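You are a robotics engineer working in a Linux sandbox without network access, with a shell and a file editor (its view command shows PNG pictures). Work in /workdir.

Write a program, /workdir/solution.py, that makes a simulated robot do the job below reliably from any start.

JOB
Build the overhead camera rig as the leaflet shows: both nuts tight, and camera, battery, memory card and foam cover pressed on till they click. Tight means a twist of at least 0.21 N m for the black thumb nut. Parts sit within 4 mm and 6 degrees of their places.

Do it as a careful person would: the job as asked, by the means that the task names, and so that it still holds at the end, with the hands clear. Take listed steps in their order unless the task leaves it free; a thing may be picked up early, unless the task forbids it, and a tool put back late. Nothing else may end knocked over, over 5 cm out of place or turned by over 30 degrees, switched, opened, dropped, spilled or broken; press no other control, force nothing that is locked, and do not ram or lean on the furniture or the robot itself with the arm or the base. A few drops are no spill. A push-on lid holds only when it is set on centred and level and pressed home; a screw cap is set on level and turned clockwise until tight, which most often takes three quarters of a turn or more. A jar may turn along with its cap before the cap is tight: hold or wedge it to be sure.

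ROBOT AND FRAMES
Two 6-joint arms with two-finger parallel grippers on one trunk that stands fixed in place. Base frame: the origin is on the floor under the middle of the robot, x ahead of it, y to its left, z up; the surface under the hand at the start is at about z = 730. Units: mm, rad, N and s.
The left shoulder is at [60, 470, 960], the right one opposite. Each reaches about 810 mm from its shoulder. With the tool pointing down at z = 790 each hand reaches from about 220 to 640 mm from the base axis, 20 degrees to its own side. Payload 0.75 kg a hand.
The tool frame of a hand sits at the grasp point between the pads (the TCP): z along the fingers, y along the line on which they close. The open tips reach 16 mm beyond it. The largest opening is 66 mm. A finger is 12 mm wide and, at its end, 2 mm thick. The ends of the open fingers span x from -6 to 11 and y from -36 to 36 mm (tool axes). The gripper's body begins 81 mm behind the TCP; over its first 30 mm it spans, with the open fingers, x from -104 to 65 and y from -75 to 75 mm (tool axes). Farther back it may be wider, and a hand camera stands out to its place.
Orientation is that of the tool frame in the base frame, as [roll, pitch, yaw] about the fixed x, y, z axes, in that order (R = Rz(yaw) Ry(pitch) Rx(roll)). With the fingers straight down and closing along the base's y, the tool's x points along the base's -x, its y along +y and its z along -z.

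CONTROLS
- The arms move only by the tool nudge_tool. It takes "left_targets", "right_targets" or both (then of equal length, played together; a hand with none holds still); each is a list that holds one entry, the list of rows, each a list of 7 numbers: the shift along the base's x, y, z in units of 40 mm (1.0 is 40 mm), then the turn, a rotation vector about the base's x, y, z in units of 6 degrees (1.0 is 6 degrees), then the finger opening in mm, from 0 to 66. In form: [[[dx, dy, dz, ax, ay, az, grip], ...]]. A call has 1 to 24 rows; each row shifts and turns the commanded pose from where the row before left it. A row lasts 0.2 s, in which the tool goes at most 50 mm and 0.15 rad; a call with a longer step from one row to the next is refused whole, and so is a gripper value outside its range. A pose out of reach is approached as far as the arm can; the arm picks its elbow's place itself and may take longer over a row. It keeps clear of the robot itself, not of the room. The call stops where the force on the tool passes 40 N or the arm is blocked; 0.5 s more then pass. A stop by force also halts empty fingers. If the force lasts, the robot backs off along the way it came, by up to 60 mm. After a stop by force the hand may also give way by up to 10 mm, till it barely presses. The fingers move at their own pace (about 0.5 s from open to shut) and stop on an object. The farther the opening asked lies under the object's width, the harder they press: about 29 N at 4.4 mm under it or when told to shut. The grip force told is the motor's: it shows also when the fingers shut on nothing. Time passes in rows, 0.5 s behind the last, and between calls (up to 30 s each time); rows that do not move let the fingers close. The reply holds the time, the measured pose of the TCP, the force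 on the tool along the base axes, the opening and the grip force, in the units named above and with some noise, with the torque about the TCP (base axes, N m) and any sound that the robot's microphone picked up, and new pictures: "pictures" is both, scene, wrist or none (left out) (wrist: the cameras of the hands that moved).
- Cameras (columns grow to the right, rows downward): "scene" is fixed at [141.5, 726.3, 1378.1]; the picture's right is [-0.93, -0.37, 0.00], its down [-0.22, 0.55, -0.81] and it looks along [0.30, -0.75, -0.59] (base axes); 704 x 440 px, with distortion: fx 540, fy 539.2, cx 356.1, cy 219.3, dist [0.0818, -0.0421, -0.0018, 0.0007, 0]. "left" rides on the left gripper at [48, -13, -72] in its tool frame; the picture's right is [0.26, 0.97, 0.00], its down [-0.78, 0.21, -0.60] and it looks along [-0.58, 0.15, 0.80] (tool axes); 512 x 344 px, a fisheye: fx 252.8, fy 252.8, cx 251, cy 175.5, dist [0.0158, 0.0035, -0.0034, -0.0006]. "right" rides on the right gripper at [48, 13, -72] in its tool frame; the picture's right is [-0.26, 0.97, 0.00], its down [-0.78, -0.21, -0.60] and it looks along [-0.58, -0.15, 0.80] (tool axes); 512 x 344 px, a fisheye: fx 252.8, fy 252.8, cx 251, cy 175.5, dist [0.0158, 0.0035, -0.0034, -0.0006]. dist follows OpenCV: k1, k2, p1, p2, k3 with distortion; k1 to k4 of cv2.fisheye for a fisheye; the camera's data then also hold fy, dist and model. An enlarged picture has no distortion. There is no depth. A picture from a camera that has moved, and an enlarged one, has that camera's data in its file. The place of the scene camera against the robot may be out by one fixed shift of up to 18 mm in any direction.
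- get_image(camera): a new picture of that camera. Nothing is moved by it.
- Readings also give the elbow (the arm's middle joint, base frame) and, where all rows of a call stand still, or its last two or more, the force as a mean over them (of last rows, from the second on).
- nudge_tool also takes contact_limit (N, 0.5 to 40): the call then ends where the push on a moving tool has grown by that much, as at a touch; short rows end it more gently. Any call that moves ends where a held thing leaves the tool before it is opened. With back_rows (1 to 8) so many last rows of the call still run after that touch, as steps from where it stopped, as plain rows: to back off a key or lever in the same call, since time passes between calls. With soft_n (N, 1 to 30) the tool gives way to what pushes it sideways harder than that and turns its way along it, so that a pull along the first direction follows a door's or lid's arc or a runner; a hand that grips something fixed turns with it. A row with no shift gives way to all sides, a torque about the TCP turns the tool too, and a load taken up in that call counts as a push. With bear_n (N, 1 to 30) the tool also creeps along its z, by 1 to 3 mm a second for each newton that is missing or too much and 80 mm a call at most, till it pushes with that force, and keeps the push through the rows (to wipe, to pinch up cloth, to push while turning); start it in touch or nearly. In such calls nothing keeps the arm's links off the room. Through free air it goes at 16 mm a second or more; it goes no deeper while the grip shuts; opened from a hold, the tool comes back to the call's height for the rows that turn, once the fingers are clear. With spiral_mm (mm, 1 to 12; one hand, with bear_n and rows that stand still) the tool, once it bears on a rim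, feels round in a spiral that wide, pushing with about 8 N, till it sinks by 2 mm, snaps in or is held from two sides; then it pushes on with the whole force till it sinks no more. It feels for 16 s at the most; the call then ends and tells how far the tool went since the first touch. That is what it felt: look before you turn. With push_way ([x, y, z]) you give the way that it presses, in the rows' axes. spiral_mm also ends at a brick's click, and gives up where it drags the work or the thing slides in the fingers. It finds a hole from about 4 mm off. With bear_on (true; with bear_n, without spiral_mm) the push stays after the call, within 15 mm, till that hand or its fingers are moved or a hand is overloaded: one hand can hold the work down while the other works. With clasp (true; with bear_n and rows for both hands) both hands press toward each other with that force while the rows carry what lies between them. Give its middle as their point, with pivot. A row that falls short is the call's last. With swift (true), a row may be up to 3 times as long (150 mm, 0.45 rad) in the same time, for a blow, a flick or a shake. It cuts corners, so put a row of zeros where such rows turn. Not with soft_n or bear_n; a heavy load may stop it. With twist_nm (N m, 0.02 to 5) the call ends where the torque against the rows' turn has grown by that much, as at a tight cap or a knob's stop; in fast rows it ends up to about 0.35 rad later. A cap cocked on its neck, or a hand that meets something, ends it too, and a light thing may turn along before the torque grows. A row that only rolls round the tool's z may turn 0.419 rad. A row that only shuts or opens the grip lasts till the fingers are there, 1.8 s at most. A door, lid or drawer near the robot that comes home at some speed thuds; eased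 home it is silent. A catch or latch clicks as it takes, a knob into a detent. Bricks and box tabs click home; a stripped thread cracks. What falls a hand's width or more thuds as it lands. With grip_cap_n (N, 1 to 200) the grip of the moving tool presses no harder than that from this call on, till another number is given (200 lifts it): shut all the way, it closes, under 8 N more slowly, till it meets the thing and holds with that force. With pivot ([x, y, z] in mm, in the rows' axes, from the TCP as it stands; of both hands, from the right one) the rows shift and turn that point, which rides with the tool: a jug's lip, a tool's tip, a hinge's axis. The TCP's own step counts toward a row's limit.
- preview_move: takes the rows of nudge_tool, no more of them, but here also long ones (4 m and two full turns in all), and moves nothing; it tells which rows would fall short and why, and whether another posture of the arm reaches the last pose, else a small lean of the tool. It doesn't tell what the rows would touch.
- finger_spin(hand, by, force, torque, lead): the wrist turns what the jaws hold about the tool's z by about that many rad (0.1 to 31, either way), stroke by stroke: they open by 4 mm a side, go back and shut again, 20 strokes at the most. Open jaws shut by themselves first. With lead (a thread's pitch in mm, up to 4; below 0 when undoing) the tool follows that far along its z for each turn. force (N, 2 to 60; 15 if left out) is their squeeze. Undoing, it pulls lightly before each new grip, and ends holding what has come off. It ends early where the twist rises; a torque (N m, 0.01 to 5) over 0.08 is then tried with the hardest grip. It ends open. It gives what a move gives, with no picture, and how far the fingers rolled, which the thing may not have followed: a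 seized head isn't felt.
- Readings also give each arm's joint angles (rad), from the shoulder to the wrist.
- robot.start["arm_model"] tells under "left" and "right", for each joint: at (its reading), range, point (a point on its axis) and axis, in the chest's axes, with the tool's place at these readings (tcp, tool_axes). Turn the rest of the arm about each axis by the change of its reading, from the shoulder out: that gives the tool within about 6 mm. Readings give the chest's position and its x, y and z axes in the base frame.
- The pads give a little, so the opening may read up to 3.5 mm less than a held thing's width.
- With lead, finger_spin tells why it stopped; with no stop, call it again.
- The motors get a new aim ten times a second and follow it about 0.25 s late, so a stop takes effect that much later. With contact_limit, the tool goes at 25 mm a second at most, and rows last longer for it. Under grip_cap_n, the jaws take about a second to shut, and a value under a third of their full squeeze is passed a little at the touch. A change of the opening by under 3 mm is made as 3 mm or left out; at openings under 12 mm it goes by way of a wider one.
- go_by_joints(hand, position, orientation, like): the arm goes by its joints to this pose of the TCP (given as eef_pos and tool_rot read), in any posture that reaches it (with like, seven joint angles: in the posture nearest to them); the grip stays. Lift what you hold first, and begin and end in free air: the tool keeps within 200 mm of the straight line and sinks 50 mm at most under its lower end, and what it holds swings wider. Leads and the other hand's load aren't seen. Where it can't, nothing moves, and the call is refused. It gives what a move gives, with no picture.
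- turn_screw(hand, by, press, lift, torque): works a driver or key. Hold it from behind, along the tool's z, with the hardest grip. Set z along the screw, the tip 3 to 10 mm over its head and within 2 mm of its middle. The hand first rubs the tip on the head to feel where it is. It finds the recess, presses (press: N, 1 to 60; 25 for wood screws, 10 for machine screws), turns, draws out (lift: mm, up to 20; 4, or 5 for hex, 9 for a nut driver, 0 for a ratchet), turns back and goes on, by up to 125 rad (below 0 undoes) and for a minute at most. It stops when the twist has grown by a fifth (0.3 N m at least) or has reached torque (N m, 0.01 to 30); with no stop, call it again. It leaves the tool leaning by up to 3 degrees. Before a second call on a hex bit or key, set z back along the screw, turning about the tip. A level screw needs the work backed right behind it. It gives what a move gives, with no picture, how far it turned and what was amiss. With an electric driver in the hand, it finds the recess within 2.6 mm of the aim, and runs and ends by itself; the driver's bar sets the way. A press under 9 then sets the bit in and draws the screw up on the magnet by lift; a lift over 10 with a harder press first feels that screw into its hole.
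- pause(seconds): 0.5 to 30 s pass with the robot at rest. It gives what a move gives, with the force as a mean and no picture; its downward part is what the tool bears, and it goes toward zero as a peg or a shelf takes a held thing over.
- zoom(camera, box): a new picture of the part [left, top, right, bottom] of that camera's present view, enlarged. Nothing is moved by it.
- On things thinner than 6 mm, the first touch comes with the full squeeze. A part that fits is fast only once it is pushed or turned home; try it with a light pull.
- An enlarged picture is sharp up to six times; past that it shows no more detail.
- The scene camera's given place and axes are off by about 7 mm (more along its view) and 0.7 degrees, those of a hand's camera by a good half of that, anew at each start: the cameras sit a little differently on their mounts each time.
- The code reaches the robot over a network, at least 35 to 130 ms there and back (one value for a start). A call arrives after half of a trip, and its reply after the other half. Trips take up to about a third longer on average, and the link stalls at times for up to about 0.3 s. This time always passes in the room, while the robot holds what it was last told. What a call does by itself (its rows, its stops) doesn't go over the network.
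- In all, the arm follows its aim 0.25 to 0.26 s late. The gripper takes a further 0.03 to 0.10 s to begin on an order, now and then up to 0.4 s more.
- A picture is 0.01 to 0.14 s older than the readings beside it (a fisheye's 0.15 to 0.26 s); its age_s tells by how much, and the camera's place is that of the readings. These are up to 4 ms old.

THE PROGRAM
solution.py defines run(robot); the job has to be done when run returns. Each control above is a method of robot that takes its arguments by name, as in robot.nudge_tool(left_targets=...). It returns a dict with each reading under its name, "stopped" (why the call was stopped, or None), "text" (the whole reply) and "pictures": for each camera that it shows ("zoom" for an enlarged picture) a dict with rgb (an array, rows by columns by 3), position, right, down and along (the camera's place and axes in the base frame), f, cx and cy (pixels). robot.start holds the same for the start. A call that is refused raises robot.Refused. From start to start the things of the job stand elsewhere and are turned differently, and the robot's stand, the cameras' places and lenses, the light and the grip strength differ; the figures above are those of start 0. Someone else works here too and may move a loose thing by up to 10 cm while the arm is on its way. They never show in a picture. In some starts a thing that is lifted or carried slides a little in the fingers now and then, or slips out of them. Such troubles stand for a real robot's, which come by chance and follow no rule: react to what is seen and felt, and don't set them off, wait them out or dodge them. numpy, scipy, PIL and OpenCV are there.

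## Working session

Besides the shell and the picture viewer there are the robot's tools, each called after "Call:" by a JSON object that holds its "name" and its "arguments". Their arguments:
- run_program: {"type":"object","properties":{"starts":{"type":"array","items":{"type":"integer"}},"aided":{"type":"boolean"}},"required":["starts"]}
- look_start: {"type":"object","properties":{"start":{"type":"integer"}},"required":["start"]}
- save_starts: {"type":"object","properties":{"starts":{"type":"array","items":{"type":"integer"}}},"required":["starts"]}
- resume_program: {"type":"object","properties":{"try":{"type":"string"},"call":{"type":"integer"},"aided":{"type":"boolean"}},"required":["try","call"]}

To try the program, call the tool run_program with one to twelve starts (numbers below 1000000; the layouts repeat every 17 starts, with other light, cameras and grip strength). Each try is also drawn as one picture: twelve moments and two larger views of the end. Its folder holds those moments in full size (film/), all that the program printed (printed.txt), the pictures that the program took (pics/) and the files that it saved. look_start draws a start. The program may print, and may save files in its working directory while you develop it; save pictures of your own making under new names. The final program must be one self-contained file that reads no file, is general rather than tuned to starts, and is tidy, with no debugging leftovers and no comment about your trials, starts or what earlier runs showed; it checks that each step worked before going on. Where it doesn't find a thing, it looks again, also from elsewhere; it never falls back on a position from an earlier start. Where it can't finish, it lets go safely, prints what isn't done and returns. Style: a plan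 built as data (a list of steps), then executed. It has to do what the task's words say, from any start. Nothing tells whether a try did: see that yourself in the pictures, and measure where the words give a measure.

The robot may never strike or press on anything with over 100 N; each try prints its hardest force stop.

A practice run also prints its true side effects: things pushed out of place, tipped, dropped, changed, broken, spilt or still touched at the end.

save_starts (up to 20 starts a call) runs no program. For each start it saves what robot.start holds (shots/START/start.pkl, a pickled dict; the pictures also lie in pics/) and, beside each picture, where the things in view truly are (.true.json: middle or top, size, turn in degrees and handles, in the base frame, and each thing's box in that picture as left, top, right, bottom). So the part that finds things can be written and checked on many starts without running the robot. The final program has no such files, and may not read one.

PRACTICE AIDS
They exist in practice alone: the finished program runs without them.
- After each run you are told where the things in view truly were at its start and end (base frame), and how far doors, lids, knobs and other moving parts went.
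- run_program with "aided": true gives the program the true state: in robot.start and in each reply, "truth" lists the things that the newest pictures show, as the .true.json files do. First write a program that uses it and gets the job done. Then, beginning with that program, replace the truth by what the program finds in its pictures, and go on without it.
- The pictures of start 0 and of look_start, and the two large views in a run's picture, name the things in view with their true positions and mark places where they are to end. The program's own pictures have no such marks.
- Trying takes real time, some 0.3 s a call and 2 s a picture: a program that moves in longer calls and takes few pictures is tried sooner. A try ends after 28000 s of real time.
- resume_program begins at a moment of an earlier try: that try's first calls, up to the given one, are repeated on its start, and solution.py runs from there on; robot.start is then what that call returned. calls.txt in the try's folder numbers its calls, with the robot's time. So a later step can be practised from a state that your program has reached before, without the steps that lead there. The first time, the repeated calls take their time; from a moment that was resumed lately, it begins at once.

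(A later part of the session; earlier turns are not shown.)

Call:
{"name": "run_program", "arguments": {"starts": [112,113,114,115,116,117,118,119,120,121,122,123]}}

```text
start 112: the program ran to its end; ended at 1767 s after 1155 calls; force stops 0; side effects: none; picture: runs/046_start112/film.png
truly, at the start (base frame, mm): rig foot middle [559.0, -21.0, 769.0], turned -91.0 degrees; rig post middle [634.0, 308.0, 854.0], turned -91.0 degrees; spacer sleeve middle [378.0, 183.0, 760.0], turned -28.0 degrees; light panel middle [537.0, 225.0, 767.0], turned 179.0 degrees; diffuser middle [409.0, 332.0, 778.0], turned -91.0 degrees; rig post middle [633.0, 228.0, 854.0], turned -91.0 degrees; spacer sleeve middle [336.0, 369.0, 760.0], turned -40.0 degrees; light panel middle [538.0, 315.0, 767.0], turned 179.0 degrees; diffuser middle [409.0, 282.0, 778.0], turned -91.0 degrees; camera bridge middle [409.0, -18.0, 769.0], turned -91.0 degrees; camera lens middle [509.0, -241.0, 773.0], turned 73.0 degrees; microphone middle [625.0, -262.0, 784.0], turned -91.0 degrees; black thumb nut middle [404.0, -242.0, 750.0], turned 139.0 degrees; black thumb nut middle [449.0, -432.0, 738.0], turned 42.0 degrees; film camera middle [509.0, -355.0, 763.0], turned -1.0 degrees; camera battery middle [624.0, -362.0, 771.0], turned -91.0 degrees
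truly, at the end (base frame, mm): rig foot middle [524.0, -28.0, 769.0], turned -92.0 degrees; rig post middle [529.0, 123.0, 859.0], turned -93.0 degrees; spacer sleeve middle [518.0, -178.0, 815.0], turned -2.0 degrees; light panel middle [518.0, -162.0, 858.0], turned 87.0 degrees; diffuser middle [527.0, 81.0, 869.0], turned -93.0 degrees; rig post middle [518.0, -178.0, 859.0], turned 177.0 degrees; spacer sleeve middle [529.0, 122.0, 815.0], turned 87.0 degrees; light panel middle [528.0, 107.0, 858.0], turned -93.0 degrees; diffuser middle [520.0, -136.0, 869.0], turned 87.0 degrees; camera bridge middle [523.0, -28.0, 955.0], turned -92.0 degrees; camera lens middle [516.0, -28.0, 935.0], turned -92.0 degrees; microphone middle [519.0, -123.0, 988.0], turned -104.0 degrees; black thumb nut middle [528.0, 123.0, 958.0], turned -25.0 degrees; black thumb nut middle [517.0, -178.0, 958.0], turned -47.0 degrees; film camera middle [522.0, -28.0, 981.0], turned -92.0 degrees; camera battery middle [520.0, -56.0, 1001.0], turned -92.0 degrees
trouble: the light panel is not where it was
trouble: the left nut does not get tight

start 113: the program ran to its end; ended at 1803 s after 1362 calls; force stops 0; side effects: none; picture: runs/046_start113/film.png
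truly, at the start (base frame, mm): rig foot middle [568.0, -12.0, 769.0], turned -90.0 degrees; rig post middle [636.0, 319.0, 854.0], turned -90.0 degrees; spacer sleeve middle [398.0, 225.0, 760.0], turned 119.0 degrees; light panel middle [541.0, 233.0, 767.0], turned -180.0 degrees; diffuser middle [411.0, 338.0, 778.0], turned -90.0 degrees; rig post middle [636.0, 239.0, 854.0], turned -90.0 degrees; spacer sleeve middle [347.0, 0.0, 760.0], turned -119.0 degrees; light panel middle [511.0, 396.0, 763.0], turned 154.0 degrees; diffuser middle [411.0, 288.0, 778.0], turned -90.0 degrees; camera bridge middle [418.0, -12.0, 769.0], turned -90.0 degrees; camera lens middle [501.0, -258.0, 773.0], turned -12.0 degrees; microphone middle [639.0, -251.0, 784.0], turned -90.0 degrees; black thumb nut middle [342.0, -160.0, 750.0], turned -172.0 degrees; black thumb nut middle [370.0, -274.0, 750.0], turned 27.0 degrees; film camera middle [444.0, -423.0, 760.0], turned 91.0 degrees; camera battery middle [639.0, -351.0, 771.0], turned -90.0 degrees
truly, at the end (base frame, mm): rig foot middle [536.0, -24.0, 769.0], turned -91.0 degrees; rig post middle [538.0, 126.0, 859.0], turned -91.0 degrees; spacer sleeve middle [538.0, 126.0, 815.0], turned -1.0 degrees; light panel middle [535.0, -158.0, 858.0], turned 88.0 degrees; diffuser middle [538.0, 84.0, 869.0], turned -91.0 degrees; rig post middle [534.0, -174.0, 859.0], turned 178.0 degrees; spacer sleeve middle [534.0, -174.0, 815.0], turned 179.0 degrees; light panel middle [538.0, 110.0, 858.0], turned -91.0 degrees; diffuser middle [536.0, -133.0, 869.0], turned 88.0 degrees; camera bridge middle [536.0, -23.0, 955.0], turned -91.0 degrees; camera lens middle [529.0, -24.0, 935.0], turned -90.0 degrees; microphone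 middle [535.0, -119.0, 988.0], turned -114.0 degrees; black thumb nut middle [538.0, 126.0, 958.0], turned 171.0 degrees; black thumb nut middle [534.0, -174.0, 958.0], turned -161.0 degrees; film camera middle [535.0, -24.0, 981.0], turned -91.0 degrees; camera battery middle [535.0, -52.0, 1001.0], turned -91.0 degrees
trouble: the right nut does not get tight
trouble: the foam cover does not go in
trouble: the foam cover does not go in
trouble: the foam cover does not go in
trouble: the foam cover does not go in

start 114: the program ran to its end; ended at 917 s after 639 calls; force stops 0; side effects: none; picture: runs/046_start114/film.png
truly, at the start (base frame, mm): rig foot middle [568.0, -20.0, 769.0], turned -90.0 degrees; rig post middle [638.0, 310.0, 854.0], turned -90.0 degrees; spacer sleeve middle [334.0, 63.0, 760.0], turned -18.0 degrees; light panel middle [542.0, 225.0, 767.0], turned 180.0 degrees; diffuser middle [413.0, 331.0, 778.0], turned -90.0 degrees; rig post middle [638.0, 230.0, 854.0], turned -90.0 degrees; spacer sleeve middle [338.0, 280.0, 760.0], turned -110.0 degrees; light panel middle [542.0, 315.0, 767.0], turned 180.0 degrees; diffuser middle [413.0, 281.0, 778.0], turned -90.0 degrees; camera bridge middle [418.0, -20.0, 769.0], turned -90.0 degrees; camera lens middle [379.0, -339.0, 773.0], turned 171.0 degrees; microphone middle [638.0, -260.0, 784.0], turned -90.0 degrees; black thumb nut middle [372.0, -428.0, 738.0], turned 139.0 degrees; black thumb nut middle [504.0, -265.0, 750.0], turned -135.0 degrees; film camera middle [523.0, -355.0, 763.0], turned 0.0 degrees; camera battery middle [638.0, -360.0, 771.0], turned -90.0 degrees
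truly, at the end (base frame, mm): rig foot middle [534.0, -27.0, 769.0], turned -91.0 degrees; rig post middle [536.0, 123.0, 859.0], turned -91.0 degrees; spacer sleeve middle [532.0, -177.0, 815.0], turned 0.0 degrees; light panel middle [532.0, -161.0, 858.0], turned 89.0 degrees; diffuser middle [535.0, 82.0, 869.0], turned -91.0 degrees; rig post middle [533.0, -177.0, 859.0], turned 89.0 degrees; spacer sleeve middle [536.0, 123.0, 815.0], turned 89.0 degrees; light panel middle [536.0, 108.0, 858.0], turned -91.0 degrees; diffuser middle [533.0, -135.0, 869.0], turned 89.0 degrees; camera bridge middle [534.0, -26.0, 955.0], turned -91.0 degrees; camera lens middle [379.0, -339.0, 773.0], turned 171.0 degrees; microphone middle [638.0, -260.0, 784.0], turned -90.0 degrees; black thumb nut middle [536.0, 123.0, 958.0], turned -20.0 degrees; black thumb nut middle [534.0, -228.0, 750.0], turned -111.0 degrees; film camera middle [523.0, -355.0, 763.0], turned 0.0 degrees; camera battery middle [638.0, -360.0, 771.0], turned -90.0 degrees
trouble: stopped in row 13 (right hand): the held thing left the tool; the commanded pose is now the measured one
trouble: the nut lies otherwise than it seemed to
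trouble: no way is seen to bring the right nut to its place
trouble: no way is seen to bring the right nut to its place
trouble: no way is seen to bring the right nut to its place
trouble: no way is seen to bring the right nut to its place
trouble: no way is seen to bring the right nut to its place
trouble: no way is seen to bring the right nut to its place
trouble: no way is seen to bring the right nut to its place
trouble: no way is seen to bring the right nut to its place
trouble: no way is seen to bring the right nut to its place
^^^^^^^^^^^^^^^^^^^^^^^^^^^^^^^^^^^^^^^^^^^^^^^^^^^^^^^^^^^^^^^^^^^^
  File "solution.py", line 2345, in carry_out
    raise Lost('the trouble does not end')
<run_path>.Lost: the trouble does not end

start 115: the program ran to its end; ended at 581 s after 481 calls; force stops 0; side effects: none; picture: runs/046_start115/film.png
truly, at the start (base frame, mm): rig foot middle [564.0, -63.0, 769.0], turned -97.0 degrees; rig post middle [577.0, 261.0, 854.0], turned -89.0 degrees; spacer sleeve middle [285.0, 305.0, 760.0], turned 99.0 degrees; light panel middle [482.0, 174.0, 767.0], turned -179.0 degrees; diffuser middle [351.0, 278.0, 778.0], turned -89.0 degrees; rig post middle [578.0, 181.0, 854.0], turned -89.0 degrees; spacer sleeve middle [328.0, 155.0, 760.0], turned -89.0 degrees; light panel middle [481.0, 264.0, 767.0], turned -179.0 degrees; diffuser middle [352.0, 228.0, 778.0], turned -89.0 degrees; camera bridge middle [361.0, -72.0, 769.0], turned -89.0 degrees; camera lens middle [509.0, -326.0, 773.0], turned 9.0 degrees; microphone middle [584.0, -309.0, 784.0], turned -89.0 degrees; black thumb nut middle [413.0, -292.0, 750.0], turned -175.0 degrees; black thumb nut middle [325.0, -343.0, 750.0], turned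 -26.0 degrees; film camera middle [496.0, -479.0, 760.0], turned -61.0 degrees; camera battery middle [585.0, -409.0, 771.0], turned -89.0 degrees
truly, at the end (base frame, mm): rig foot middle [527.0, -61.0, 769.0], turned -97.0 degrees; rig post middle [546.0, 87.0, 859.0], turned -97.0 degrees; spacer sleeve middle [546.0, 88.0, 815.0], turned 173.0 degrees; light panel middle [511.0, -194.0, 858.0], turned 83.0 degrees; diffuser middle [543.0, 46.0, 868.0], turned -97.0 degrees; rig post middle [509.0, -210.0, 859.0], turned 173.0 degrees; spacer sleeve middle [509.0, -210.0, 815.0], turned -97.0 degrees; light panel middle [545.0, 72.0, 858.0], turned -97.0 degrees; diffuser middle [514.0, -169.0, 868.0], turned 83.0 degrees; camera bridge middle [361.0, -72.0, 769.0], turned -89.0 degrees; camera lens middle [509.0, -326.0, 773.0], turned 9.0 degrees; microphone middle [584.0, -309.0, 784.0], turned -89.0 degrees; black thumb nut middle [413.0, -292.0, 750.0], turned -175.0 degrees; black thumb nut middle [325.0, -343.0, 750.0], turned -26.0 degrees; film camera middle [496.0, -479.0, 760.0], turned -61.0 degrees; camera battery middle [585.0, -409.0, 771.0], turned -89.0 degrees
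trouble: no way is seen to bring the bridge to its place
trouble: no way is seen to bring the bridge to its place
trouble: no way is seen to bring the bridge to its place
trouble: no way is seen to bring the bridge to its place
trouble: no way is seen to bring the bridge to its place
trouble: no way is seen to bring the bridge to its place
trouble: no way is seen to bring the bridge to its place
trouble: no way is seen to bring the bridge to its place
trouble: no way is seen to bring the bridge to its place
^^^^^^^^^^^^^^^^^^^^^^^^^^^^^^^^^^^^^^^^^^^^^^^^^^^^^^^^^^^^^^^^^^^^
  File "solution.py", line 2345, in carry_out
    raise Lost('the trouble does not end')
<run_path>.Lost: the trouble does not end

start 116: the program ran to its end; ended at 1496 s after 1041 calls; force stops 0; side effects: none; picture: runs/046_start116/film.png
truly, at the start (base frame, mm): rig foot middle [568.0, -20.0, 769.0], turned -90.0 degrees; rig post middle [638.0, 310.0, 854.0], turned -90.0 degrees; spacer sleeve middle [336.0, 31.0, 760.0], turned -25.0 degrees; light panel middle [510.0, 220.0, 767.0], turned -119.0 degrees; diffuser middle [413.0, 331.0, 778.0], turned -90.0 degrees; rig post middle [638.0, 230.0, 854.0], turned -90.0 degrees; spacer sleeve middle [403.0, 222.0, 760.0], turned -40.0 degrees; light panel middle [500.0, 397.0, 762.0], turned -111.0 degrees; diffuser middle [413.0, 281.0, 778.0], turned -90.0 degrees; camera bridge middle [418.0, -20.0, 769.0], turned -90.0 degrees; camera lens middle [523.0, -284.0, 773.0], turned 91.0 degrees; microphone middle [638.0, -260.0, 784.0], turned -90.0 degrees; black thumb nut middle [355.0, -389.0, 750.0], turned 101.0 degrees; black thumb nut middle [342.0, -175.0, 750.0], turned 158.0 degrees; film camera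 middle [505.0, -404.0, 763.0], turned -119.0 degrees; camera battery middle [638.0, -360.0, 771.0], turned -90.0 degrees
truly, at the end (base frame, mm): rig foot middle [533.0, -27.0, 769.0], turned -91.0 degrees; rig post middle [536.0, 123.0, 859.0], turned -92.0 degrees; spacer sleeve middle [531.0, -177.0, 815.0], turned -92.0 degrees; light panel middle [532.0, -161.0, 858.0], turned 88.0 degrees; diffuser middle [534.0, 81.0, 869.0], turned -92.0 degrees; rig post middle [531.0, -177.0, 859.0], turned 88.0 degrees; spacer sleeve middle [536.0, 123.0, 815.0], turned 179.0 degrees; light panel middle [535.0, 107.0, 858.0], turned -92.0 degrees; diffuser middle [532.0, -136.0, 869.0], turned 88.0 degrees; camera bridge middle [533.0, -27.0, 955.0], turned -91.0 degrees; camera lens middle [526.0, -28.0, 935.0], turned -91.0 degrees; microphone middle [532.0, -122.0, 988.0], turned -107.0 degrees; black thumb nut middle [531.0, -177.0, 958.0], turned -131.0 degrees; black thumb nut middle [536.0, 123.0, 958.0], turned 121.0 degrees; film camera middle [532.0, -28.0, 981.0], turned -91.0 degrees; camera battery middle [532.0, -56.0, 1001.0], turned -90.0 degrees
trouble: the left arm did not get where it was sent
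trouble: the right nut does not get tight

start 117: the program ran to its end; ended at 1492 s after 993 calls; force stops 0; side effects: none; picture: runs/046_start117/film.png
truly, at the start (base frame, mm): rig foot middle [576.0, -67.0, 769.0], turned -95.0 degrees; rig post middle [590.0, 275.0, 854.0], turned -90.0 degrees; spacer sleeve middle [297.0, -28.0, 760.0], turned -108.0 degrees; light panel middle [473.0, 208.0, 767.0], turned 102.0 degrees; diffuser middle [365.0, 297.0, 778.0], turned -90.0 degrees; rig post middle [589.0, 195.0, 854.0], turned -90.0 degrees; spacer sleeve middle [290.0, 86.0, 760.0], turned 15.0 degrees; light panel middle [455.0, 326.0, 767.0], turned 180.0 degrees; diffuser middle [364.0, 247.0, 778.0], turned -90.0 degrees; camera bridge middle [368.0, -54.0, 769.0], turned -90.0 degrees; camera lens middle [402.0, -321.0, 773.0], turned 180.0 degrees; microphone middle [587.0, -295.0, 784.0], turned -90.0 degrees; black thumb nut middle [295.0, -262.0, 750.0], turned 117.0 degrees; black thumb nut middle [297.0, -324.0, 750.0], turned -12.0 degrees; film camera middle [484.0, -426.0, 763.0], turned -54.0 degrees; camera battery middle [586.0, -395.0, 771.0], turned -90.0 degrees
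truly, at the end (base frame, mm): rig foot middle [541.0, -67.0, 769.0], turned -95.0 degrees; rig post middle [554.0, 83.0, 859.0], turned -96.0 degrees; spacer sleeve middle [527.0, -216.0, 815.0], turned 174.0 degrees; light panel middle [528.0, -200.0, 858.0], turned 83.0 degrees; diffuser middle [550.0, 41.0, 869.0], turned -96.0 degrees; rig post middle [527.0, -216.0, 859.0], turned 83.0 degrees; spacer sleeve middle [554.0, 83.0, 815.0], turned -96.0 degrees; light panel middle [552.0, 67.0, 858.0], turned -96.0 degrees; diffuser middle [532.0, -175.0, 869.0], turned 83.0 degrees; camera bridge middle [540.0, -67.0, 955.0], turned -95.0 degrees; camera lens middle [533.0, -67.0, 935.0], turned -95.0 degrees; microphone middle [532.0, -162.0, 988.0], turned -127.0 degrees; black thumb nut middle [554.0, 83.0, 958.0], turned 133.0 degrees; black thumb nut middle [526.0, -216.0, 958.0], turned 169.0 degrees; film camera middle [539.0, -68.0, 981.0], turned -95.0 degrees; camera battery middle [536.0, -96.0, 1001.0], turned -94.0 degrees

start 118: the program ran to its end; ended at 842 s after 673 calls; force stops 0; side effects: none; picture: runs/046_start118/film.png
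truly, at the start (base frame, mm): rig foot middle [564.0, -24.0, 769.0], turned -89.0 degrees; rig post middle [628.0, 307.0, 854.0], turned -89.0 degrees; spacer sleeve middle [326.0, 320.0, 760.0], turned -164.0 degrees; light panel middle [534.0, 220.0, 767.0], turned -179.0 degrees; diffuser middle [403.0, 324.0, 778.0], turned -89.0 degrees; rig post middle [630.0, 227.0, 854.0], turned -89.0 degrees; spacer sleeve middle [336.0, 137.0, 760.0], turned 157.0 degrees; light panel middle [501.0, 377.0, 765.0], turned 143.0 degrees; diffuser middle [404.0, 274.0, 778.0], turned -89.0 degrees; camera bridge middle [414.0, -27.0, 769.0], turned -89.0 degrees; camera lens middle [533.0, -260.0, 773.0], turned -89.0 degrees; microphone middle [639.0, -263.0, 784.0], turned -89.0 degrees; black thumb nut middle [367.0, -457.0, 738.0], turned 13.0 degrees; black thumb nut middle [341.0, -191.0, 750.0], turned -115.0 degrees; film camera middle [526.0, -360.0, 763.0], turned 1.0 degrees; camera battery middle [641.0, -363.0, 771.0], turned -89.0 degrees
truly, at the end (base frame, mm): rig foot middle [529.0, -31.0, 769.0], turned -90.0 degrees; rig post middle [529.0, 119.0, 859.0], turned -90.0 degrees; spacer sleeve middle [326.0, 320.0, 760.0], turned -164.0 degrees; light panel middle [534.0, 220.0, 767.0], turned -179.0 degrees; diffuser middle [403.0, 324.0, 778.0], turned -89.0 degrees; rig post middle [326.0, -269.0, 752.0], turned -178.0 degrees; spacer sleeve middle [336.0, 137.0, 760.0], turned 157.0 degrees; light panel middle [501.0, 377.0, 765.0], turned 143.0 degrees; diffuser middle [404.0, 274.0, 778.0], turned -89.0 degrees; camera bridge middle [414.0, -27.0, 769.0], turned -89.0 degrees; camera lens middle [533.0, -260.0, 773.0], turned -89.0 degrees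; microphone middle [639.0, -263.0, 784.0], turned -89.0 degrees; black thumb nut middle [367.0, -457.0, 738.0], turned 13.0 degrees; black thumb nut middle [341.0, -191.0, 750.0], turned -115.0 degrees; film camera middle [525.0, -360.0, 763.0], turned 1.0 degrees; camera battery middle [641.0, -363.0, 771.0], turned -89.0 degrees
trouble: stopped in row 10 (right hand): the arm was blocked; the commanded pose is now the measured one
trouble: stopped in row 3 (right hand): the arm was blocked; the commanded pose is now the measured one
trouble: stopped in row 3 (right hand): the arm was blocked; the commanded pose is now the measured one
trouble: stopped in row 3 (right hand): the arm was blocked; the commanded pose is now the measured one
trouble: the post does not go in
trouble: the post does not go in
trouble: the post does not go in
trouble: the post does not go in
in mount
    self.find(thing)
    ~~~~~~~~~^^^^^^^
  File "solution.py", line 1557, in find
    raise Lost('the %s is nowhere to be seen' % thing.name)
<run_path>.Lost: the post is nowhere to be seen

start 119: the program ran to its end; ended at 669 s after 489 calls; force stops 0; side effects: none; picture: runs/046_start119/film.png
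truly, at the start (base frame, mm): rig foot middle [506.0, -33.0, 769.0], turned 89.0 degrees; rig post middle [574.0, 312.0, 854.0], turned -89.0 degrees; spacer sleeve middle [391.0, 206.0, 760.0], turned -89.0 degrees; light panel middle [458.0, 220.0, 767.0], turned -21.0 degrees; diffuser middle [348.0, 328.0, 778.0], turned -89.0 degrees; rig post middle [575.0, 232.0, 854.0], turned -89.0 degrees; spacer sleeve middle [275.0, 187.0, 760.0], turned 23.0 degrees; light panel middle [457.0, 325.0, 767.0], turned -101.0 degrees; diffuser middle [349.0, 278.0, 778.0], turned -89.0 degrees; camera bridge middle [361.0, -22.0, 769.0], turned -89.0 degrees; camera lens middle [480.0, -255.0, 773.0], turned -89.0 degrees; microphone middle [586.0, -258.0, 784.0], turned -89.0 degrees; black thumb nut middle [309.0, -400.0, 750.0], turned -77.0 degrees; black thumb nut middle [533.0, -407.0, 750.0], turned 0.0 degrees; film camera middle [436.0, -369.0, 763.0], turned -119.0 degrees; camera battery middle [588.0, -358.0, 771.0], turned -89.0 degrees
truly, at the end (base frame, mm): rig foot middle [506.0, -33.0, 769.0], turned 89.0 degrees; rig post middle [508.0, 117.0, 859.0], turned 0.0 degrees; spacer sleeve middle [508.0, 117.0, 815.0], turned 89.0 degrees; light panel middle [504.0, -167.0, 858.0], turned 90.0 degrees; diffuser middle [508.0, 76.0, 869.0], turned -90.0 degrees; rig post middle [504.0, -183.0, 859.0], turned 180.0 degrees; spacer sleeve middle [503.0, -183.0, 815.0], turned 180.0 degrees; light panel middle [508.0, 101.0, 858.0], turned -90.0 degrees; diffuser middle [410.0, 144.0, 744.0], turned 134.0 degrees; camera bridge middle [361.0, -22.0, 769.0], turned -89.0 degrees; camera lens middle [480.0, -255.0, 773.0], turned -89.0 degrees; black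 thumb nut middle [309.0, -400.0, 750.0], turned -77.0 degrees; black thumb nut middle [533.0, -407.0, 750.0], turned 0.0 degrees; film camera middle [436.0, -369.0, 763.0], turned -119.0 degrees; camera battery middle [588.0, -358.0, 771.0], turned -89.0 degrees; foam cover middle [294.0, -348.0, 761.0], turned 156.0 degrees
trouble: stopped in row 7 (left hand): the held thing left the tool; the commanded pose is now the measured one
trouble: the diffuser is not where it was
ount
    self.find(thing)
    ~~~~~~~~~^^^^^^^
  File "solution.py", line 1557, in find
    raise Lost('the %s is nowhere to be seen' % thing.name)
<run_path>.Lost: the diffuser is nowhere to be seen

start 120: the program ran to its end; ended at 1451 s after 1003 calls; force stops 0; side effects: none; picture: runs/046_start120/film.png
truly, at the start (base frame, mm): rig foot middle [513.0, -7.0, 769.0], turned -90.0 degrees; rig post middle [581.0, 324.0, 854.0], turned -90.0 degrees; spacer sleeve middle [275.0, 248.0, 760.0], turned -64.0 degrees; light panel middle [482.0, 221.0, 767.0], turned 120.0 degrees; diffuser middle [356.0, 343.0, 778.0], turned -90.0 degrees; rig post middle [582.0, 244.0, 854.0], turned -90.0 degrees; spacer sleeve middle [285.0, 128.0, 760.0], turned -30.0 degrees; light panel middle [485.0, 328.0, 767.0], turned -180.0 degrees; diffuser middle [356.0, 293.0, 778.0], turned -90.0 degrees; camera bridge middle [363.0, -7.0, 769.0], turned -90.0 degrees; camera lens middle [479.0, -242.0, 773.0], turned -90.0 degrees; microphone middle [585.0, -246.0, 784.0], turned -90.0 degrees; black thumb nut middle [369.0, -415.0, 738.0], turned 131.0 degrees; black thumb nut middle [342.0, -266.0, 750.0], turned 8.0 degrees; film camera middle [470.0, -342.0, 763.0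], turned 0.0 degrees; camera battery middle [585.0, -346.0, 771.0], turned -90.0 degrees
truly, at the end (base frame, mm): rig foot middle [486.0, -24.0, 769.0], turned -92.0 degrees; rig post middle [490.0, 126.0, 859.0], turned -2.0 degrees; spacer sleeve middle [490.0, 126.0, 815.0], turned 178.0 degrees; light panel middle [482.0, -158.0, 858.0], turned 87.0 degrees; diffuser middle [488.0, 85.0, 869.0], turned -92.0 degrees; rig post middle [481.0, -174.0, 859.0], turned 177.0 degrees; spacer sleeve middle [482.0, -174.0, 815.0], turned -92.0 degrees; light panel middle [489.0, 111.0, 858.0], turned -92.0 degrees; diffuser middle [484.0, -133.0, 869.0], turned 87.0 degrees; camera bridge middle [485.0, -24.0, 955.0], turned -91.0 degrees; camera lens middle [478.0, -25.0, 935.0], turned -91.0 degrees; microphone middle [482.0, -119.0, 988.0], turned -121.0 degrees; black thumb nut middle [481.0, -174.0, 958.0], turned -175.0 degrees; black thumb nut middle [489.0, 126.0, 958.0], turned 107.0 degrees; film camera middle [483.0, -25.0, 981.0], turned -91.0 degrees; memory card middle [484.0, 11.0, 1005.0], turned -91.0 degrees
trouble: the right nut does not get tight

start 121: the program ran to its end; ended at 1666 s after 1116 calls; force stops 0; side effects: none; picture: runs/046_start121/film.png
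truly, at the start (base frame, mm): rig foot middle [610.0, -53.0, 769.0], turned -89.0 degrees; rig post middle [674.0, 278.0, 854.0], turned -89.0 degrees; spacer sleeve middle [384.0, 225.0, 760.0], turned -48.0 degrees; light panel middle [580.0, 191.0, 767.0], turned -179.0 degrees; diffuser middle [449.0, 295.0, 778.0], turned -89.0 degrees; rig post middle [675.0, 198.0, 854.0], turned -89.0 degrees; spacer sleeve middle [391.0, 26.0, 760.0], turned 0.0 degrees; light panel middle [549.0, 295.0, 767.0], turned -159.0 degrees; diffuser middle [449.0, 245.0, 778.0], turned -89.0 degrees; camera bridge middle [460.0, -56.0, 769.0], turned -89.0 degrees; camera lens middle [584.0, -276.0, 773.0], turned 84.0 degrees; microphone middle [684.0, -292.0, 784.0], turned -89.0 degrees; black thumb nut middle [493.0, -280.0, 750.0], turned -89.0 degrees; black thumb nut middle [418.0, -297.0, 750.0], turned 170.0 degrees; film camera middle [540.0, -425.0, 763.0], turned -108.0 degrees; camera battery middle [685.0, -392.0, 771.0], turned -89.0 degrees
truly, at the end (base frame, mm): rig foot middle [572.0, -52.0, 769.0], turned -89.0 degrees; rig post middle [571.0, 98.0, 859.0], turned -90.0 degrees; spacer sleeve middle [571.0, 98.0, 815.0], turned 0.0 degrees; light panel middle [574.0, -186.0, 858.0], turned 89.0 degrees; diffuser middle [571.0, 57.0, 869.0], turned -90.0 degrees; rig post middle [574.0, -202.0, 859.0], turned 89.0 degrees; spacer sleeve middle [574.0, -202.0, 815.0], turned 0.0 degrees; light panel middle [570.0, 82.0, 858.0], turned -90.0 degrees; diffuser middle [574.0, -160.0, 869.0], turned 89.0 degrees; camera bridge middle [572.0, -52.0, 955.0], turned -89.0 degrees; camera lens middle [565.0, -53.0, 935.0], turned -89.0 degrees; microphone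 middle [573.0, -147.0, 988.0], turned -102.0 degrees; black thumb nut middle [571.0, 98.0, 958.0], turned 70.0 degrees; black thumb nut middle [574.0, -202.0, 958.0], turned -106.0 degrees; film camera middle [571.0, -53.0, 981.0], turned -89.0 degrees; camera battery middle [571.0, -81.0, 1001.0], turned -88.0 degrees
trouble: the post has moved in the fingers
trouble: the right nut does not get tight
trouble: the lens is not where it was

start 122: the program ran to its end; ended at 1411 s after 953 calls; force stops 0; side effects: none; picture: runs/046_start122/film.png
truly, at the start (base frame, mm): rig foot middle [518.0, -70.0, 769.0], turned -90.0 degrees; rig post middle [588.0, 260.0, 854.0], turned -90.0 degrees; spacer sleeve middle [284.0, -42.0, 760.0], turned 157.0 degrees; light panel middle [483.0, 164.0, 767.0], turned 142.0 degrees; diffuser middle [363.0, 281.0, 778.0], turned -90.0 degrees; rig post middle [588.0, 180.0, 854.0], turned -90.0 degrees; spacer sleeve middle [290.0, -98.0, 760.0], turned 158.0 degrees; light panel middle [487.0, 282.0, 767.0], turned -76.0 degrees; diffuser middle [363.0, 231.0, 778.0], turned -90.0 degrees; camera bridge middle [368.0, -70.0, 769.0], turned -90.0 degrees; camera lens middle [482.0, -305.0, 773.0], turned -90.0 degrees; microphone middle [588.0, -310.0, 784.0], turned -90.0 degrees; black thumb nut middle [297.0, -174.0, 750.0], turned 136.0 degrees; black thumb nut middle [296.0, -320.0, 750.0], turned 163.0 degrees; film camera middle [480.0, -451.0, 763.0], turned 111.0 degrees; camera battery middle [588.0, -410.0, 771.0], turned -90.0 degrees
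truly, at the end (base frame, mm): rig foot middle [518.0, -70.0, 769.0], turned -90.0 degrees; rig post middle [518.0, 80.0, 859.0], turned -91.0 degrees; spacer sleeve middle [518.0, 80.0, 815.0], turned -91.0 degrees; light panel middle [518.0, -204.0, 858.0], turned 89.0 degrees; diffuser middle [517.0, 38.0, 869.0], turned -91.0 degrees; rig post middle [518.0, -220.0, 859.0], turned 179.0 degrees; spacer sleeve middle [518.0, -220.0, 815.0], turned 90.0 degrees; light panel middle [518.0, 64.0, 858.0], turned -91.0 degrees; diffuser middle [519.0, -179.0, 869.0], turned -91.0 degrees; camera bridge middle [518.0, -70.0, 955.0], turned -90.0 degrees; camera lens middle [511.0, -71.0, 935.0], turned -89.0 degrees; microphone middle [519.0, -166.0, 988.0], turned -135.0 degrees; black thumb nut middle [518.0, 80.0, 958.0], turned 170.0 degrees; black thumb nut middle [518.0, -220.0, 958.0], turned -95.0 degrees; film camera middle [517.0, -71.0, 981.0], turned -89.0 degrees; camera battery middle [518.0, -99.0, 1001.0], turned -88.0 degrees
trouble: the left arm did not get where it was sent
trouble: the left arm did not get where it was sent

start 123: the program ran to its end; ended at 1716 s after 1129 calls; force stops 0; side effects: none; picture: runs/046_start123/film.png
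truly, at the start (base frame, mm): rig foot middle [568.0, -20.0, 769.0], turned -90.0 degrees; rig post middle [638.0, 310.0, 854.0], turned -90.0 degrees; spacer sleeve middle [330.0, 258.0, 760.0], turned -61.0 degrees; light panel middle [517.0, 223.0, 767.0], turned 64.0 degrees; diffuser middle [413.0, 331.0, 778.0], turned -90.0 degrees; rig post middle [638.0, 230.0, 854.0], turned -90.0 degrees; spacer sleeve middle [347.0, 192.0, 760.0], turned -135.0 degrees; light panel middle [542.0, 315.0, 767.0], turned -180.0 degrees; diffuser middle [413.0, 281.0, 778.0], turned -90.0 degrees; camera bridge middle [418.0, -20.0, 769.0], turned -90.0 degrees; camera lens middle [519.0, -246.0, 773.0], turned 2.0 degrees; microphone middle [638.0, -260.0, 784.0], turned -90.0 degrees; black thumb nut middle [367.0, -291.0, 750.0], turned 165.0 degrees; black thumb nut middle [441.0, -396.0, 750.0], turned 151.0 degrees; film camera middle [542.0, -430.0, 760.0], turned 113.0 degrees; camera battery middle [638.0, -360.0, 771.0], turned -90.0 degrees
truly, at the end (base frame, mm): rig foot middle [533.0, -27.0, 769.0], turned -91.0 degrees; rig post middle [536.0, 122.0, 859.0], turned -92.0 degrees; spacer sleeve middle [536.0, 123.0, 815.0], turned -2.0 degrees; light panel middle [531.0, -162.0, 858.0], turned 87.0 degrees; diffuser middle [535.0, 81.0, 869.0], turned -92.0 degrees; rig post middle [530.0, -177.0, 859.0], turned 177.0 degrees; spacer sleeve middle [530.0, -177.0, 815.0], turned -92.0 degrees; light panel middle [535.0, 107.0, 858.0], turned -92.0 degrees; diffuser middle [532.0, -136.0, 869.0], turned 87.0 degrees; camera bridge middle [534.0, -28.0, 955.0], turned -91.0 degrees; camera lens middle [526.0, -29.0, 935.0], turned -91.0 degrees; microphone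 middle [531.0, -123.0, 988.0], turned -92.0 degrees; black thumb nut middle [536.0, 122.0, 958.0], turned 99.0 degrees; black thumb nut middle [530.0, -177.0, 958.0], turned 92.0 degrees; film camera middle [532.0, -29.0, 981.0], turned -91.0 degrees; camera battery middle [532.0, -57.0, 1001.0], turned -91.0 degrees
trouble: the right nut does not get tight
trouble: the fingers do not get round the right nut
```

```bash
cd /workdir
grep -n -B12 -A28 'held thing left' runs/046_start114/log.txt | cut -c1-190; echo; grep -n -B12 -A12 'held thing left' runs/046_start119/log.txt | cut -c1-190 | head -50
```

```text
521- 547.8 #474    seen height 1.3 off [ 0.2  0.8  1.3 -0.2 -0.1  0.3] bridge 0.77 (2.1,0.1)
522- 547.8 #474 STEP 11 left nut cpu 59
523- 547.8 #474   pick nut at [ 502.4 -271.3  742. ]: right tilt 0 at [ 2.4  0.  21. ] w29 cost 1.3
524- 556.2 #475     drive r 16 err [0.4 0.3 1.3]
525- 556.2 #476     look r nut 0.78 (0.3,0.0)
526- 557.4 #477     glide r err [ 0.6  0.2  0.9  0.1 -0.2  0.1] F [1.2 0.  1.5]
527- 557.4 #478     look r nut 0.78 (0.7,0.1)
528- 558.9 #479     glide r err [ 0.2 -0.1  0.3  0.  -0.2  0.2] F [0.7 0.5 1.3]
529- 560.5 #480     shut 28.1 (w 29) force 32.3
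530- 561.9 #481     glide r err [-0.4  0.  -2.6 -0.   0.4  0.1] F [ 0.   0.2 -1.9]
531- 561.9 #482     hold r open 28.1 0.77 0.77 0.77 0.77 0.77 moved [-0.  -0.5 -0. ] [-0.1  0.1 -0.6]
532- 561.9 #482   set_down nut at [ 501.8 -271.   765.3]: right tilt -1 at [ 1.  -1.8 20. ] w29 cost 0.7
533: 569.0 #483   REPLY stopped in row 13 (right hand): the held thing left the tool; the commanded pose is now the measured one ['heard: thud']
534- 569.7 #484     go r q4 1.32 err [-0.2 -0.3  0.1] dq [-0. -0.  0.  0. -0. -0.]
535: 569.7 #484 PRINT trouble: stopped in row 13 (right hand): the held thing left the tool; the commanded pose is now the measured one
536- 571.9 #486     glide r err [-0.1 -0.2  0.1 -0.1  0.  -0. ] F [-1.8 -2.8 -0.3]
537- 576.3 #487     drive r 18 err [0.7 0.4 2. ]
538- 576.3 #488   scan right missing ['nut']
539- 580.1 #489     drive r 13 err [-0.1  0.3 -1. ]
540- 580.1 #490     judge nut wide 0.72/0.74 0.70/0.80 0.65/0.70 [ 528. -236.  750.]
541- 580.1 #491     judge nut close 0.75/0.72 0.70/0.80 0.47/0.55 [ 529. -236.  750.]
542- 580.1 #491   scan right missing []
543- 580.1 #491   pick nut at [ 528.7 -236.3  741.9]: right tilt -23 at [ 6.2  0.  19.3] w29 cost 1.6
544- 586.9 #492     drive r 11 err [ 0.6 -0.1  0.9]
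545- 586.9 #493     look r nut 0.80 (4.9,0.3)
546- 586.9 #493 PRINT trouble: the nut lies otherwise than it seemed to
547- 586.9 #493   pick nut at [ 366.6 -433.5  730.2]: right tilt 0 at [ 2.4  0.  21. ] w29 cost 1.5
548- 598.1 #495     drive r 26 err [-0.9  0.4 -1.2]
549- 598.1 #496     look r nut 0.75 (1.1,0.1)
550- 599.2 #497     glide r err [-0.5  0.3  0.1 -0.1  0.1  0. ] F [0.3 0.6 1.2]
551- 599.2 #498     look r nut 0.72 (0.2,0.0)
552- 600.7 #499     glide r err [-0.2  0.3  0.3 -0.1 -0.   0. ] F [0.3 0.5 0.9]
553- 602.8 #500     shut 28.3 (w 29) force 33.0
554- 604.1 #501     glide r err [ 0.6 -0.2  1.   0.1 -0.2  0.2] F [ 0.9 -0.4 -2.5]
555- 604.1 #502     hold r open 28.3 0.76 0.76 0.76 0.76 0.76 moved [0.  0.2 0. ] [ 0.1 -0.5 -0.6]
556- 604.1 #502   set_down nut at [ 367.6 -433.7  757. ]: right tilt 0 at [ 0.1  2.2 20.6] w29 cost 0.6
557- 613.7 #504     drive r 30 err [0.8 1.9 1. ]
558- 613.7 #505     hold r open 28.3 0.74 0.74 0.74 0.75 0.75 moved [-0.  -0.1 -0. ] [-0.  0.  0.]
559- 615.1 #506     glide r err [ 0.3 -0.3  1.2  0.2 -0.1  0. ] F [0.1 0.5 1.4]
560- 616.3 #507     glide r err [ 0.8  0.2  2.4  0.2 -0.2  0.1] F [-1.9 -3.   3.6]
561- 618.7 #509     glide r err [-0.5 -0.9 -3.  -0.1  0.2  0.2] F [ 1.   0.6 -1. ]
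562- 618.7 #510     look r nut 0.71 (1.7,0.1)
563- 618.7 #510   pick nut at [369.9 -61.5 741.9]: left tilt -30 at [ 7.3  0.  18.4] w29 cost 1.7

412- 461.0 #370   pick diffuser at [349.2 279.2 745.4]: left tilt 38 at [ 0. 14. 45.] w4 cost 1.0
413- 472.0 #372     drive l 37 err [-2.   0.3 -2.5]
414- 472.0 #373     look l diffuser 0.91 (1.7,0.4)
415- 473.0 #374     glide l err [ 0.1 -0.4 -0.1 -0.1  0.1 -0.1] F [-0.5  1.1 -0.1]
416- 473.0 #375     look l diffuser 0.90 (0.4,0.1)
417- 474.8 #376     glide l err [-3.   1.6 -0.7  0.3  0.5 -0.1] F [ 0.5 -0.1  1.2]
418- 475.6 #377     glide l err [-1.2  0.3 -1.5  0.1  0.1 -0. ] F [-2.   0.2  1.4]
419- 476.4 #378     glide l err [-0.5  0.  -0.1  0.   0.2 -0.1] F [ 0.2 -0.5 -1.4]
420- 478.2 #379     shut 2.9 (w 4) force 33.0
421- 480.0 #380     glide l err [ 0.5 -0.4 -0.8  0.1  0.1  0.1] F [-0.8 -0.2 -2.4]
422- 480.0 #381     hold l open 2.9 0.86 0.86 0.86 0.84 0.85 moved [-0.1 -0.2  0.3] [ 0.2 -0.4 -0.6]
423- 480.0 #381   hand_over diffuser at [350.  278.3 785.2]: left tilt 37 at [  0.2 -15.2  45.5] w4 cost 0.1 -> right tilt 75 at [ 0. 14. 58.] w4 cost 2.9
424: 483.2 #382   REPLY stopped in row 7 (left hand): the held thing left the tool; the commanded pose is now the measured one []
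425- 484.1 #383     go l q4 1.22 err [ 0.2 -0.1  0.2] dq [ 0. -0. -0. -0. -0.  0.]
426: 484.1 #383 PRINT trouble: stopped in row 7 (left hand): the held thing left the tool; the commanded pose is now the measured one
427- 486.3 #385     glide l err [ 0.6  0.2  0.6 -0.1 -0.2 -0.1] F [-0.3  0.9  0.8]
428- 490.5 #386     drive l 17 err [ 0.8 -0.3  0. ]
429- 490.5 #387     judge diffuser wide 0.61/0.61 0.36/0.41 0.36/0.51 [259. -15. 761.]
430- 490.5 #388   scan left missing ['diffuser']
431- 493.9 #389     drive l 7 err [0.4 0.7 1.2]
432- 493.9 #390     judge diffuser wide 0.70/0.71 0.64/0.71 [260. 131. 760.]
433- 493.9 #391     judge diffuser close 0.57/0.60 [260. 130. 760.]
434- 493.9 #391   scan left missing []
435- 493.9 #391   pick diffuser at [260.4 132.2 728. ]: right tilt 60 at [ 0. 14. 58.] w4 cost 1.5
436- 499.7 #393     go r q4 -0.20 err [ 2.1  1.6 -7.2] dq [ 0.    0.02 -0.01  0.03  0.01 -0.03]
437- 502.7 #394     drive r 24 err [-1.3  2.3  3.5]
438- 502.7 #396 PRINT trouble: the diffuser is not where it was
```

```bash
cd /workdir && sed -n '/STEP 3/,$p' runs/046_start118/log.txt | cut -c1-175 | head -90
```

```text
 126.9 #93 STEP 3 right post cpu 18
 126.9 #93   pick post at [632.  234.4 746.8]: left tilt 38 at [  0.   0. 170.] w20 cost 0.7
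 134.0 #95     go l q4 0.18 err [ 1.6 -0.  -9. ] dq [ 0.    0.01  0.01 -0.01 -0.01  0.01]
 136.5 #96     drive l 25 err [1.7 2.1 2.4]
 136.5 #97     look l post 0.83 (0.3,0.2)
 137.6 #98     glide l err [-0.  -0.6  2.3 -0.1 -0.  -0.1] F [ 0.  -0.4  1.6]
 137.6 #99     look l post 0.83 (0.2,0.1)
 139.5 #100     glide l err [-0.9  0.7  1.  -0.1  0.2  0.1] F [-3.6  1.6  0.9]
 141.2 #101     shut 19.2 (w 20) force 32.7
 143.1 #102     glide l err [ 0.3 -0.5 -4.8  0.2  0.5  0. ] F [ 1.  -0.4 -2.8]
 143.1 #103     hold l open 19.2 0.79 0.79 0.79 0.80 0.80 moved [-0.1 -0.   0.1] [-0.4  0.2 -0.4]
 143.1 #103   hand_over post at [631.1 234.8 782.2]: left tilt 37 at [ -0.    0.2 170.6] w20 cost 0.1 -> right tilt 98 at [  0.   0. 120.] w20 cost 1.0
 148.7 #104     drive l 17 err [-1.3 -0.5  3.1]
 148.7 #105     hold l open 19.2 0.78 0.78 0.78 0.78 0.78 moved [0.1 0.2 0.1] [ 0.3  0.1 -0. ]
 154.1 #107     go r q4 0.05 err [ 1.9  1.7 -3.6] dq [-0.    0.01 -0.01 -0.03  0.01  0.04]
 155.3 #108     go r q4 -0.18 err [ 1.9  1.2 -2.9] dq [-0.    0.01 -0.01  0.01  0.    0.  ]
 159.1 #109     drive r 37 err [0.  1.  2.5]
 159.1 #110     look r post 0.90 (2.4,0.1)
 160.3 #111     glide r err [ 0.1  1.1  1.9  0.5 -0.1  0.2] F [-1.9 -1.1  0. ]
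 160.3 #112     look r post 0.84 (0.1,0.1)
 162.0 #113     glide r err [-0.5  0.8  1.3  0.1 -0.1 -0. ] F [-1.4 -2.6  1.1]
 162.9 #114     glide r err [-0.   0.4  0.2  0.  -0.   0.1] F [0.5 0.1 1. ]
 165.0 #115     shut 19.2 (w 20) force 32.6
 168.0 #117     glide l err [-0.6 -0.7 -0.4 -0.3  0.  -0.1] F [ 2.2 -3.3  1.6]
 168.0 #118     hold r open 19.2 0.84 0.84 0.83 0.83 0.84 moved [-0.1  0.3  0.3] [-0.1 -0.8 -0.5]
 168.0 #118   insert right tilt 98 at [ -0.1  -0.5 119.6] w20 cost 0.2
 172.0 #119   REPLY stopped in row 10 (right hand): the arm was blocked; the commanded pose is now the measured one []
 172.8 #120     go r q4 -1.26 err [-0.1 -0.2 -0.3] dq [ 0.  0. -0.  0. -0. -0.]
 172.8 #120 PRINT trouble: stopped in row 10 (right hand): the arm was blocked; the commanded pose is now the measured one
 172.8 #121     hold r open 19.2 0.79 0.80 0.80 0.80 0.73 moved [-0.   0.  -0.1] [ 0.  -0.1 -0.2]
 172.8 #121   insert right tilt 98 at [ -0.   -0.6 119.4] w20 cost 0.2
 175.4 #122   REPLY stopped in row 3 (right hand): the arm was blocked; the commanded pose is now the measured one []
 176.3 #123     go r q4 -1.26 err [ 0.  -0.1 -0.2] dq [-0.  0.  0. -0. -0.  0.]
 176.3 #123 PRINT trouble: stopped in row 3 (right hand): the arm was blocked; the commanded pose is now the measured one
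 176.3 #124     hold r open 19.2 0.80 0.81 0.81 0.84 0.76 moved [ 0. -0. -0.] [ 0.  -0.  -0.2]
 176.3 #124   insert right tilt 98 at [ -0.   -0.7 119.2] w20 cost 0.2
 178.8 #125   REPLY stopped in row 3 (right hand): the arm was blocked; the commanded pose is now the measured one []
 179.6 #126     go r q4 -1.26 err [-0.  -0.1 -0.3] dq [-0.  0.  0. -0. -0.  0.]
 179.6 #126 PRINT trouble: stopped in row 3 (right hand): the arm was blocked; the commanded pose is now the measured one
 179.6 #127     hold r open 19.2 0.82 0.83 0.84 0.82 0.83 moved [-0.  0. -0.] [-0.  -0.  -0.2]
 179.6 #127   insert right tilt 98 at [ -0.   -0.7 119. ] w20 cost 0.2
 182.3 #128   REPLY stopped in row 3 (right hand): the arm was blocked; the commanded pose is now the measured one []
 183.2 #129     go r q4 -1.26 err [-0.1 -0.2 -0.3] dq [ 0.  0. -0.  0. -0. -0.]
 183.2 #129 PRINT trouble: stopped in row 3 (right hand): the arm was blocked; the commanded pose is now the measured one
 183.2 #130     hold r open 19.2 0.83 0.83 0.83 0.74 0.84 moved [-0. -0. -0.] [ 0.   0.  -0.1]
 183.2 #130   lay_aside post
 189.3 #132     go r q4 0.26 err [-1.  -0.5  2.4] dq [ 0.   -0.01  0.01 -0.01 -0.01  0.  ]
 191.6 #133     drive r 26 err [-1.8 -0.7 -2.2]
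 193.3 #134     glide r err [-1.4 -1.5 -1.8 -0.2  0.6 -0.2] F [-0.7 -0.5  1.2]
 196.2 #136     glide r err [-0.6  0.  -0.9  0.1  0.3  0.1] F [-0.8  0.5 -2.6]
 199.9 #137     drive r 14 err [-2.5  0.4 -1.4]
 199.9 #138     judge post wide 0.43/0.68 [ 443. -377.  753.]
 199.9 #138   scan right missing ['post']
 204.5 #139     drive r 8 err [-0.5 -0.1 -1.9]
 204.5 #140     judge post wide 0.53/0.67 0.51/0.64 0.48/0.75 [723. -14. 745.]
 204.5 #141     judge post close 0.32/0.59 0.26/0.55 [722. -14. 744.]
 204.5 #141   scan right missing ['post']
 209.0 #142     drive r 6 err [ 0.5 -0.3 -0.5]
 209.0 #143     judge post wide 0.68/0.86 0.68/0.86 0.55/0.69 [ 446. -409.  752.]
 209.0 #144     judge post close 0.54/0.82 0.54/0.83 0.33/0.65 [ 448. -405.  744.]
 209.0 #144   scan right missing ['post']
 216.3 #145     drive r 18 err [-1.7  0.7 -2.5]
 216.3 #146     judge post wide 0.50/0.82 0.25/0.60 0.09/0.44 [ 444. -407.  749.]
 216.3 #147     judge post close 0.56/0.85 [ 445. -409.  753.]
 216.3 #147   scan right missing []
 216.3 #147   pick post at [ 436.  -302.4  751.1]: right tilt 53 at [  0.   0. 145.] w20 cost 0.5
 221.2 #148     drive r 7 err [-1.9  1.4 -0.4]
 221.2 #149     look r post 0.83 (2.5,3.0)
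 222.2 #150     glide r err [-1.   0.8 -0.8 -0.1  0.4  0.1] F [ 2.6 -0.9 -2.1]
 222.2 #151     look r post 0.83 (0.9,2.0)
 224.1 #152     glide r err [-0.3 -1.5 -0.1  0.2 -0.  -0.2] F [-2.3  0.3  0.9]
 225.8 #153     shut 19.1 (w 20) force 33.2
 227.2 #154     glide r err [ 0.4  0.1 -1.3 -0.  -0.1  0.1] F [ 3.  -0.4 -4.5]
 227.2 #155     hold r open 19.1 0.82 0.82 0.82 0.82 0.82 moved [-0.5 -0.6 -0.2] [ 1.1  0.2 -0.5]
 227.2 #155   insert right tilt 52 at [  1.5   0.2 145.3] w20 cost 0.1
 235.1 #157     drive r 27 err [ 0.2 -0.4  3.5]
 238.0 #158     drive l 10 err [ 2.6 -2.5 -4.8]
 238.0 #160     hold r open 19.1 0.70 0.70 0.70 0.70 0.70 0.90 0.90 0.90 0.90 0.90 moved [0.6 0.5 0.3] [ 1.4 -0.2  1. ]
 238.0 #161     look r post 0.83 (0.6,0.1); foot 0.89 (1.0,0.1)
 238.0 #162     look l post 0.85 (0.2,0.0); foot 0.85 (1.7,0.2)
 238.0 #162    watch h 16.7 error [7.13 1.31]
 240.7 #163     glide r err [ 0.4 -1.5  1.  -0.2 -0.3 -0.2] F [-0.5  0.8 -0.4]
 240.7 #164     look r post 0.82 (0.1,0.0); foot 0.89 (0.5,0.1)
 240.7 #165     look l post 0.89 (0.2,0.0); foot 0.87 (0.5,0.1)
 240.7 #165    watch h 7.6 error [3.5  0.48]
 242.2 #166     glide r err [ 0.7 -0.2  2.   0.2 -0.2  0. ] F [-1.7 -1.  -0.9]
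 242.2 #167     look r post 0.83 (0.1,0.0); foot 0.88 (0.5,0.0)
 242.2 #168     look l post 0.89 (0.3,0.0); foot 0.89 (0.1,0.0)
 242.2 #168    watch h 6.8 error [2.04 0.51]
 243.8 #169     glide r err [ 0.8  0.   1.5  0.1 -0.2 -0. ] F [ 0.5 -0.8  0. ]
```

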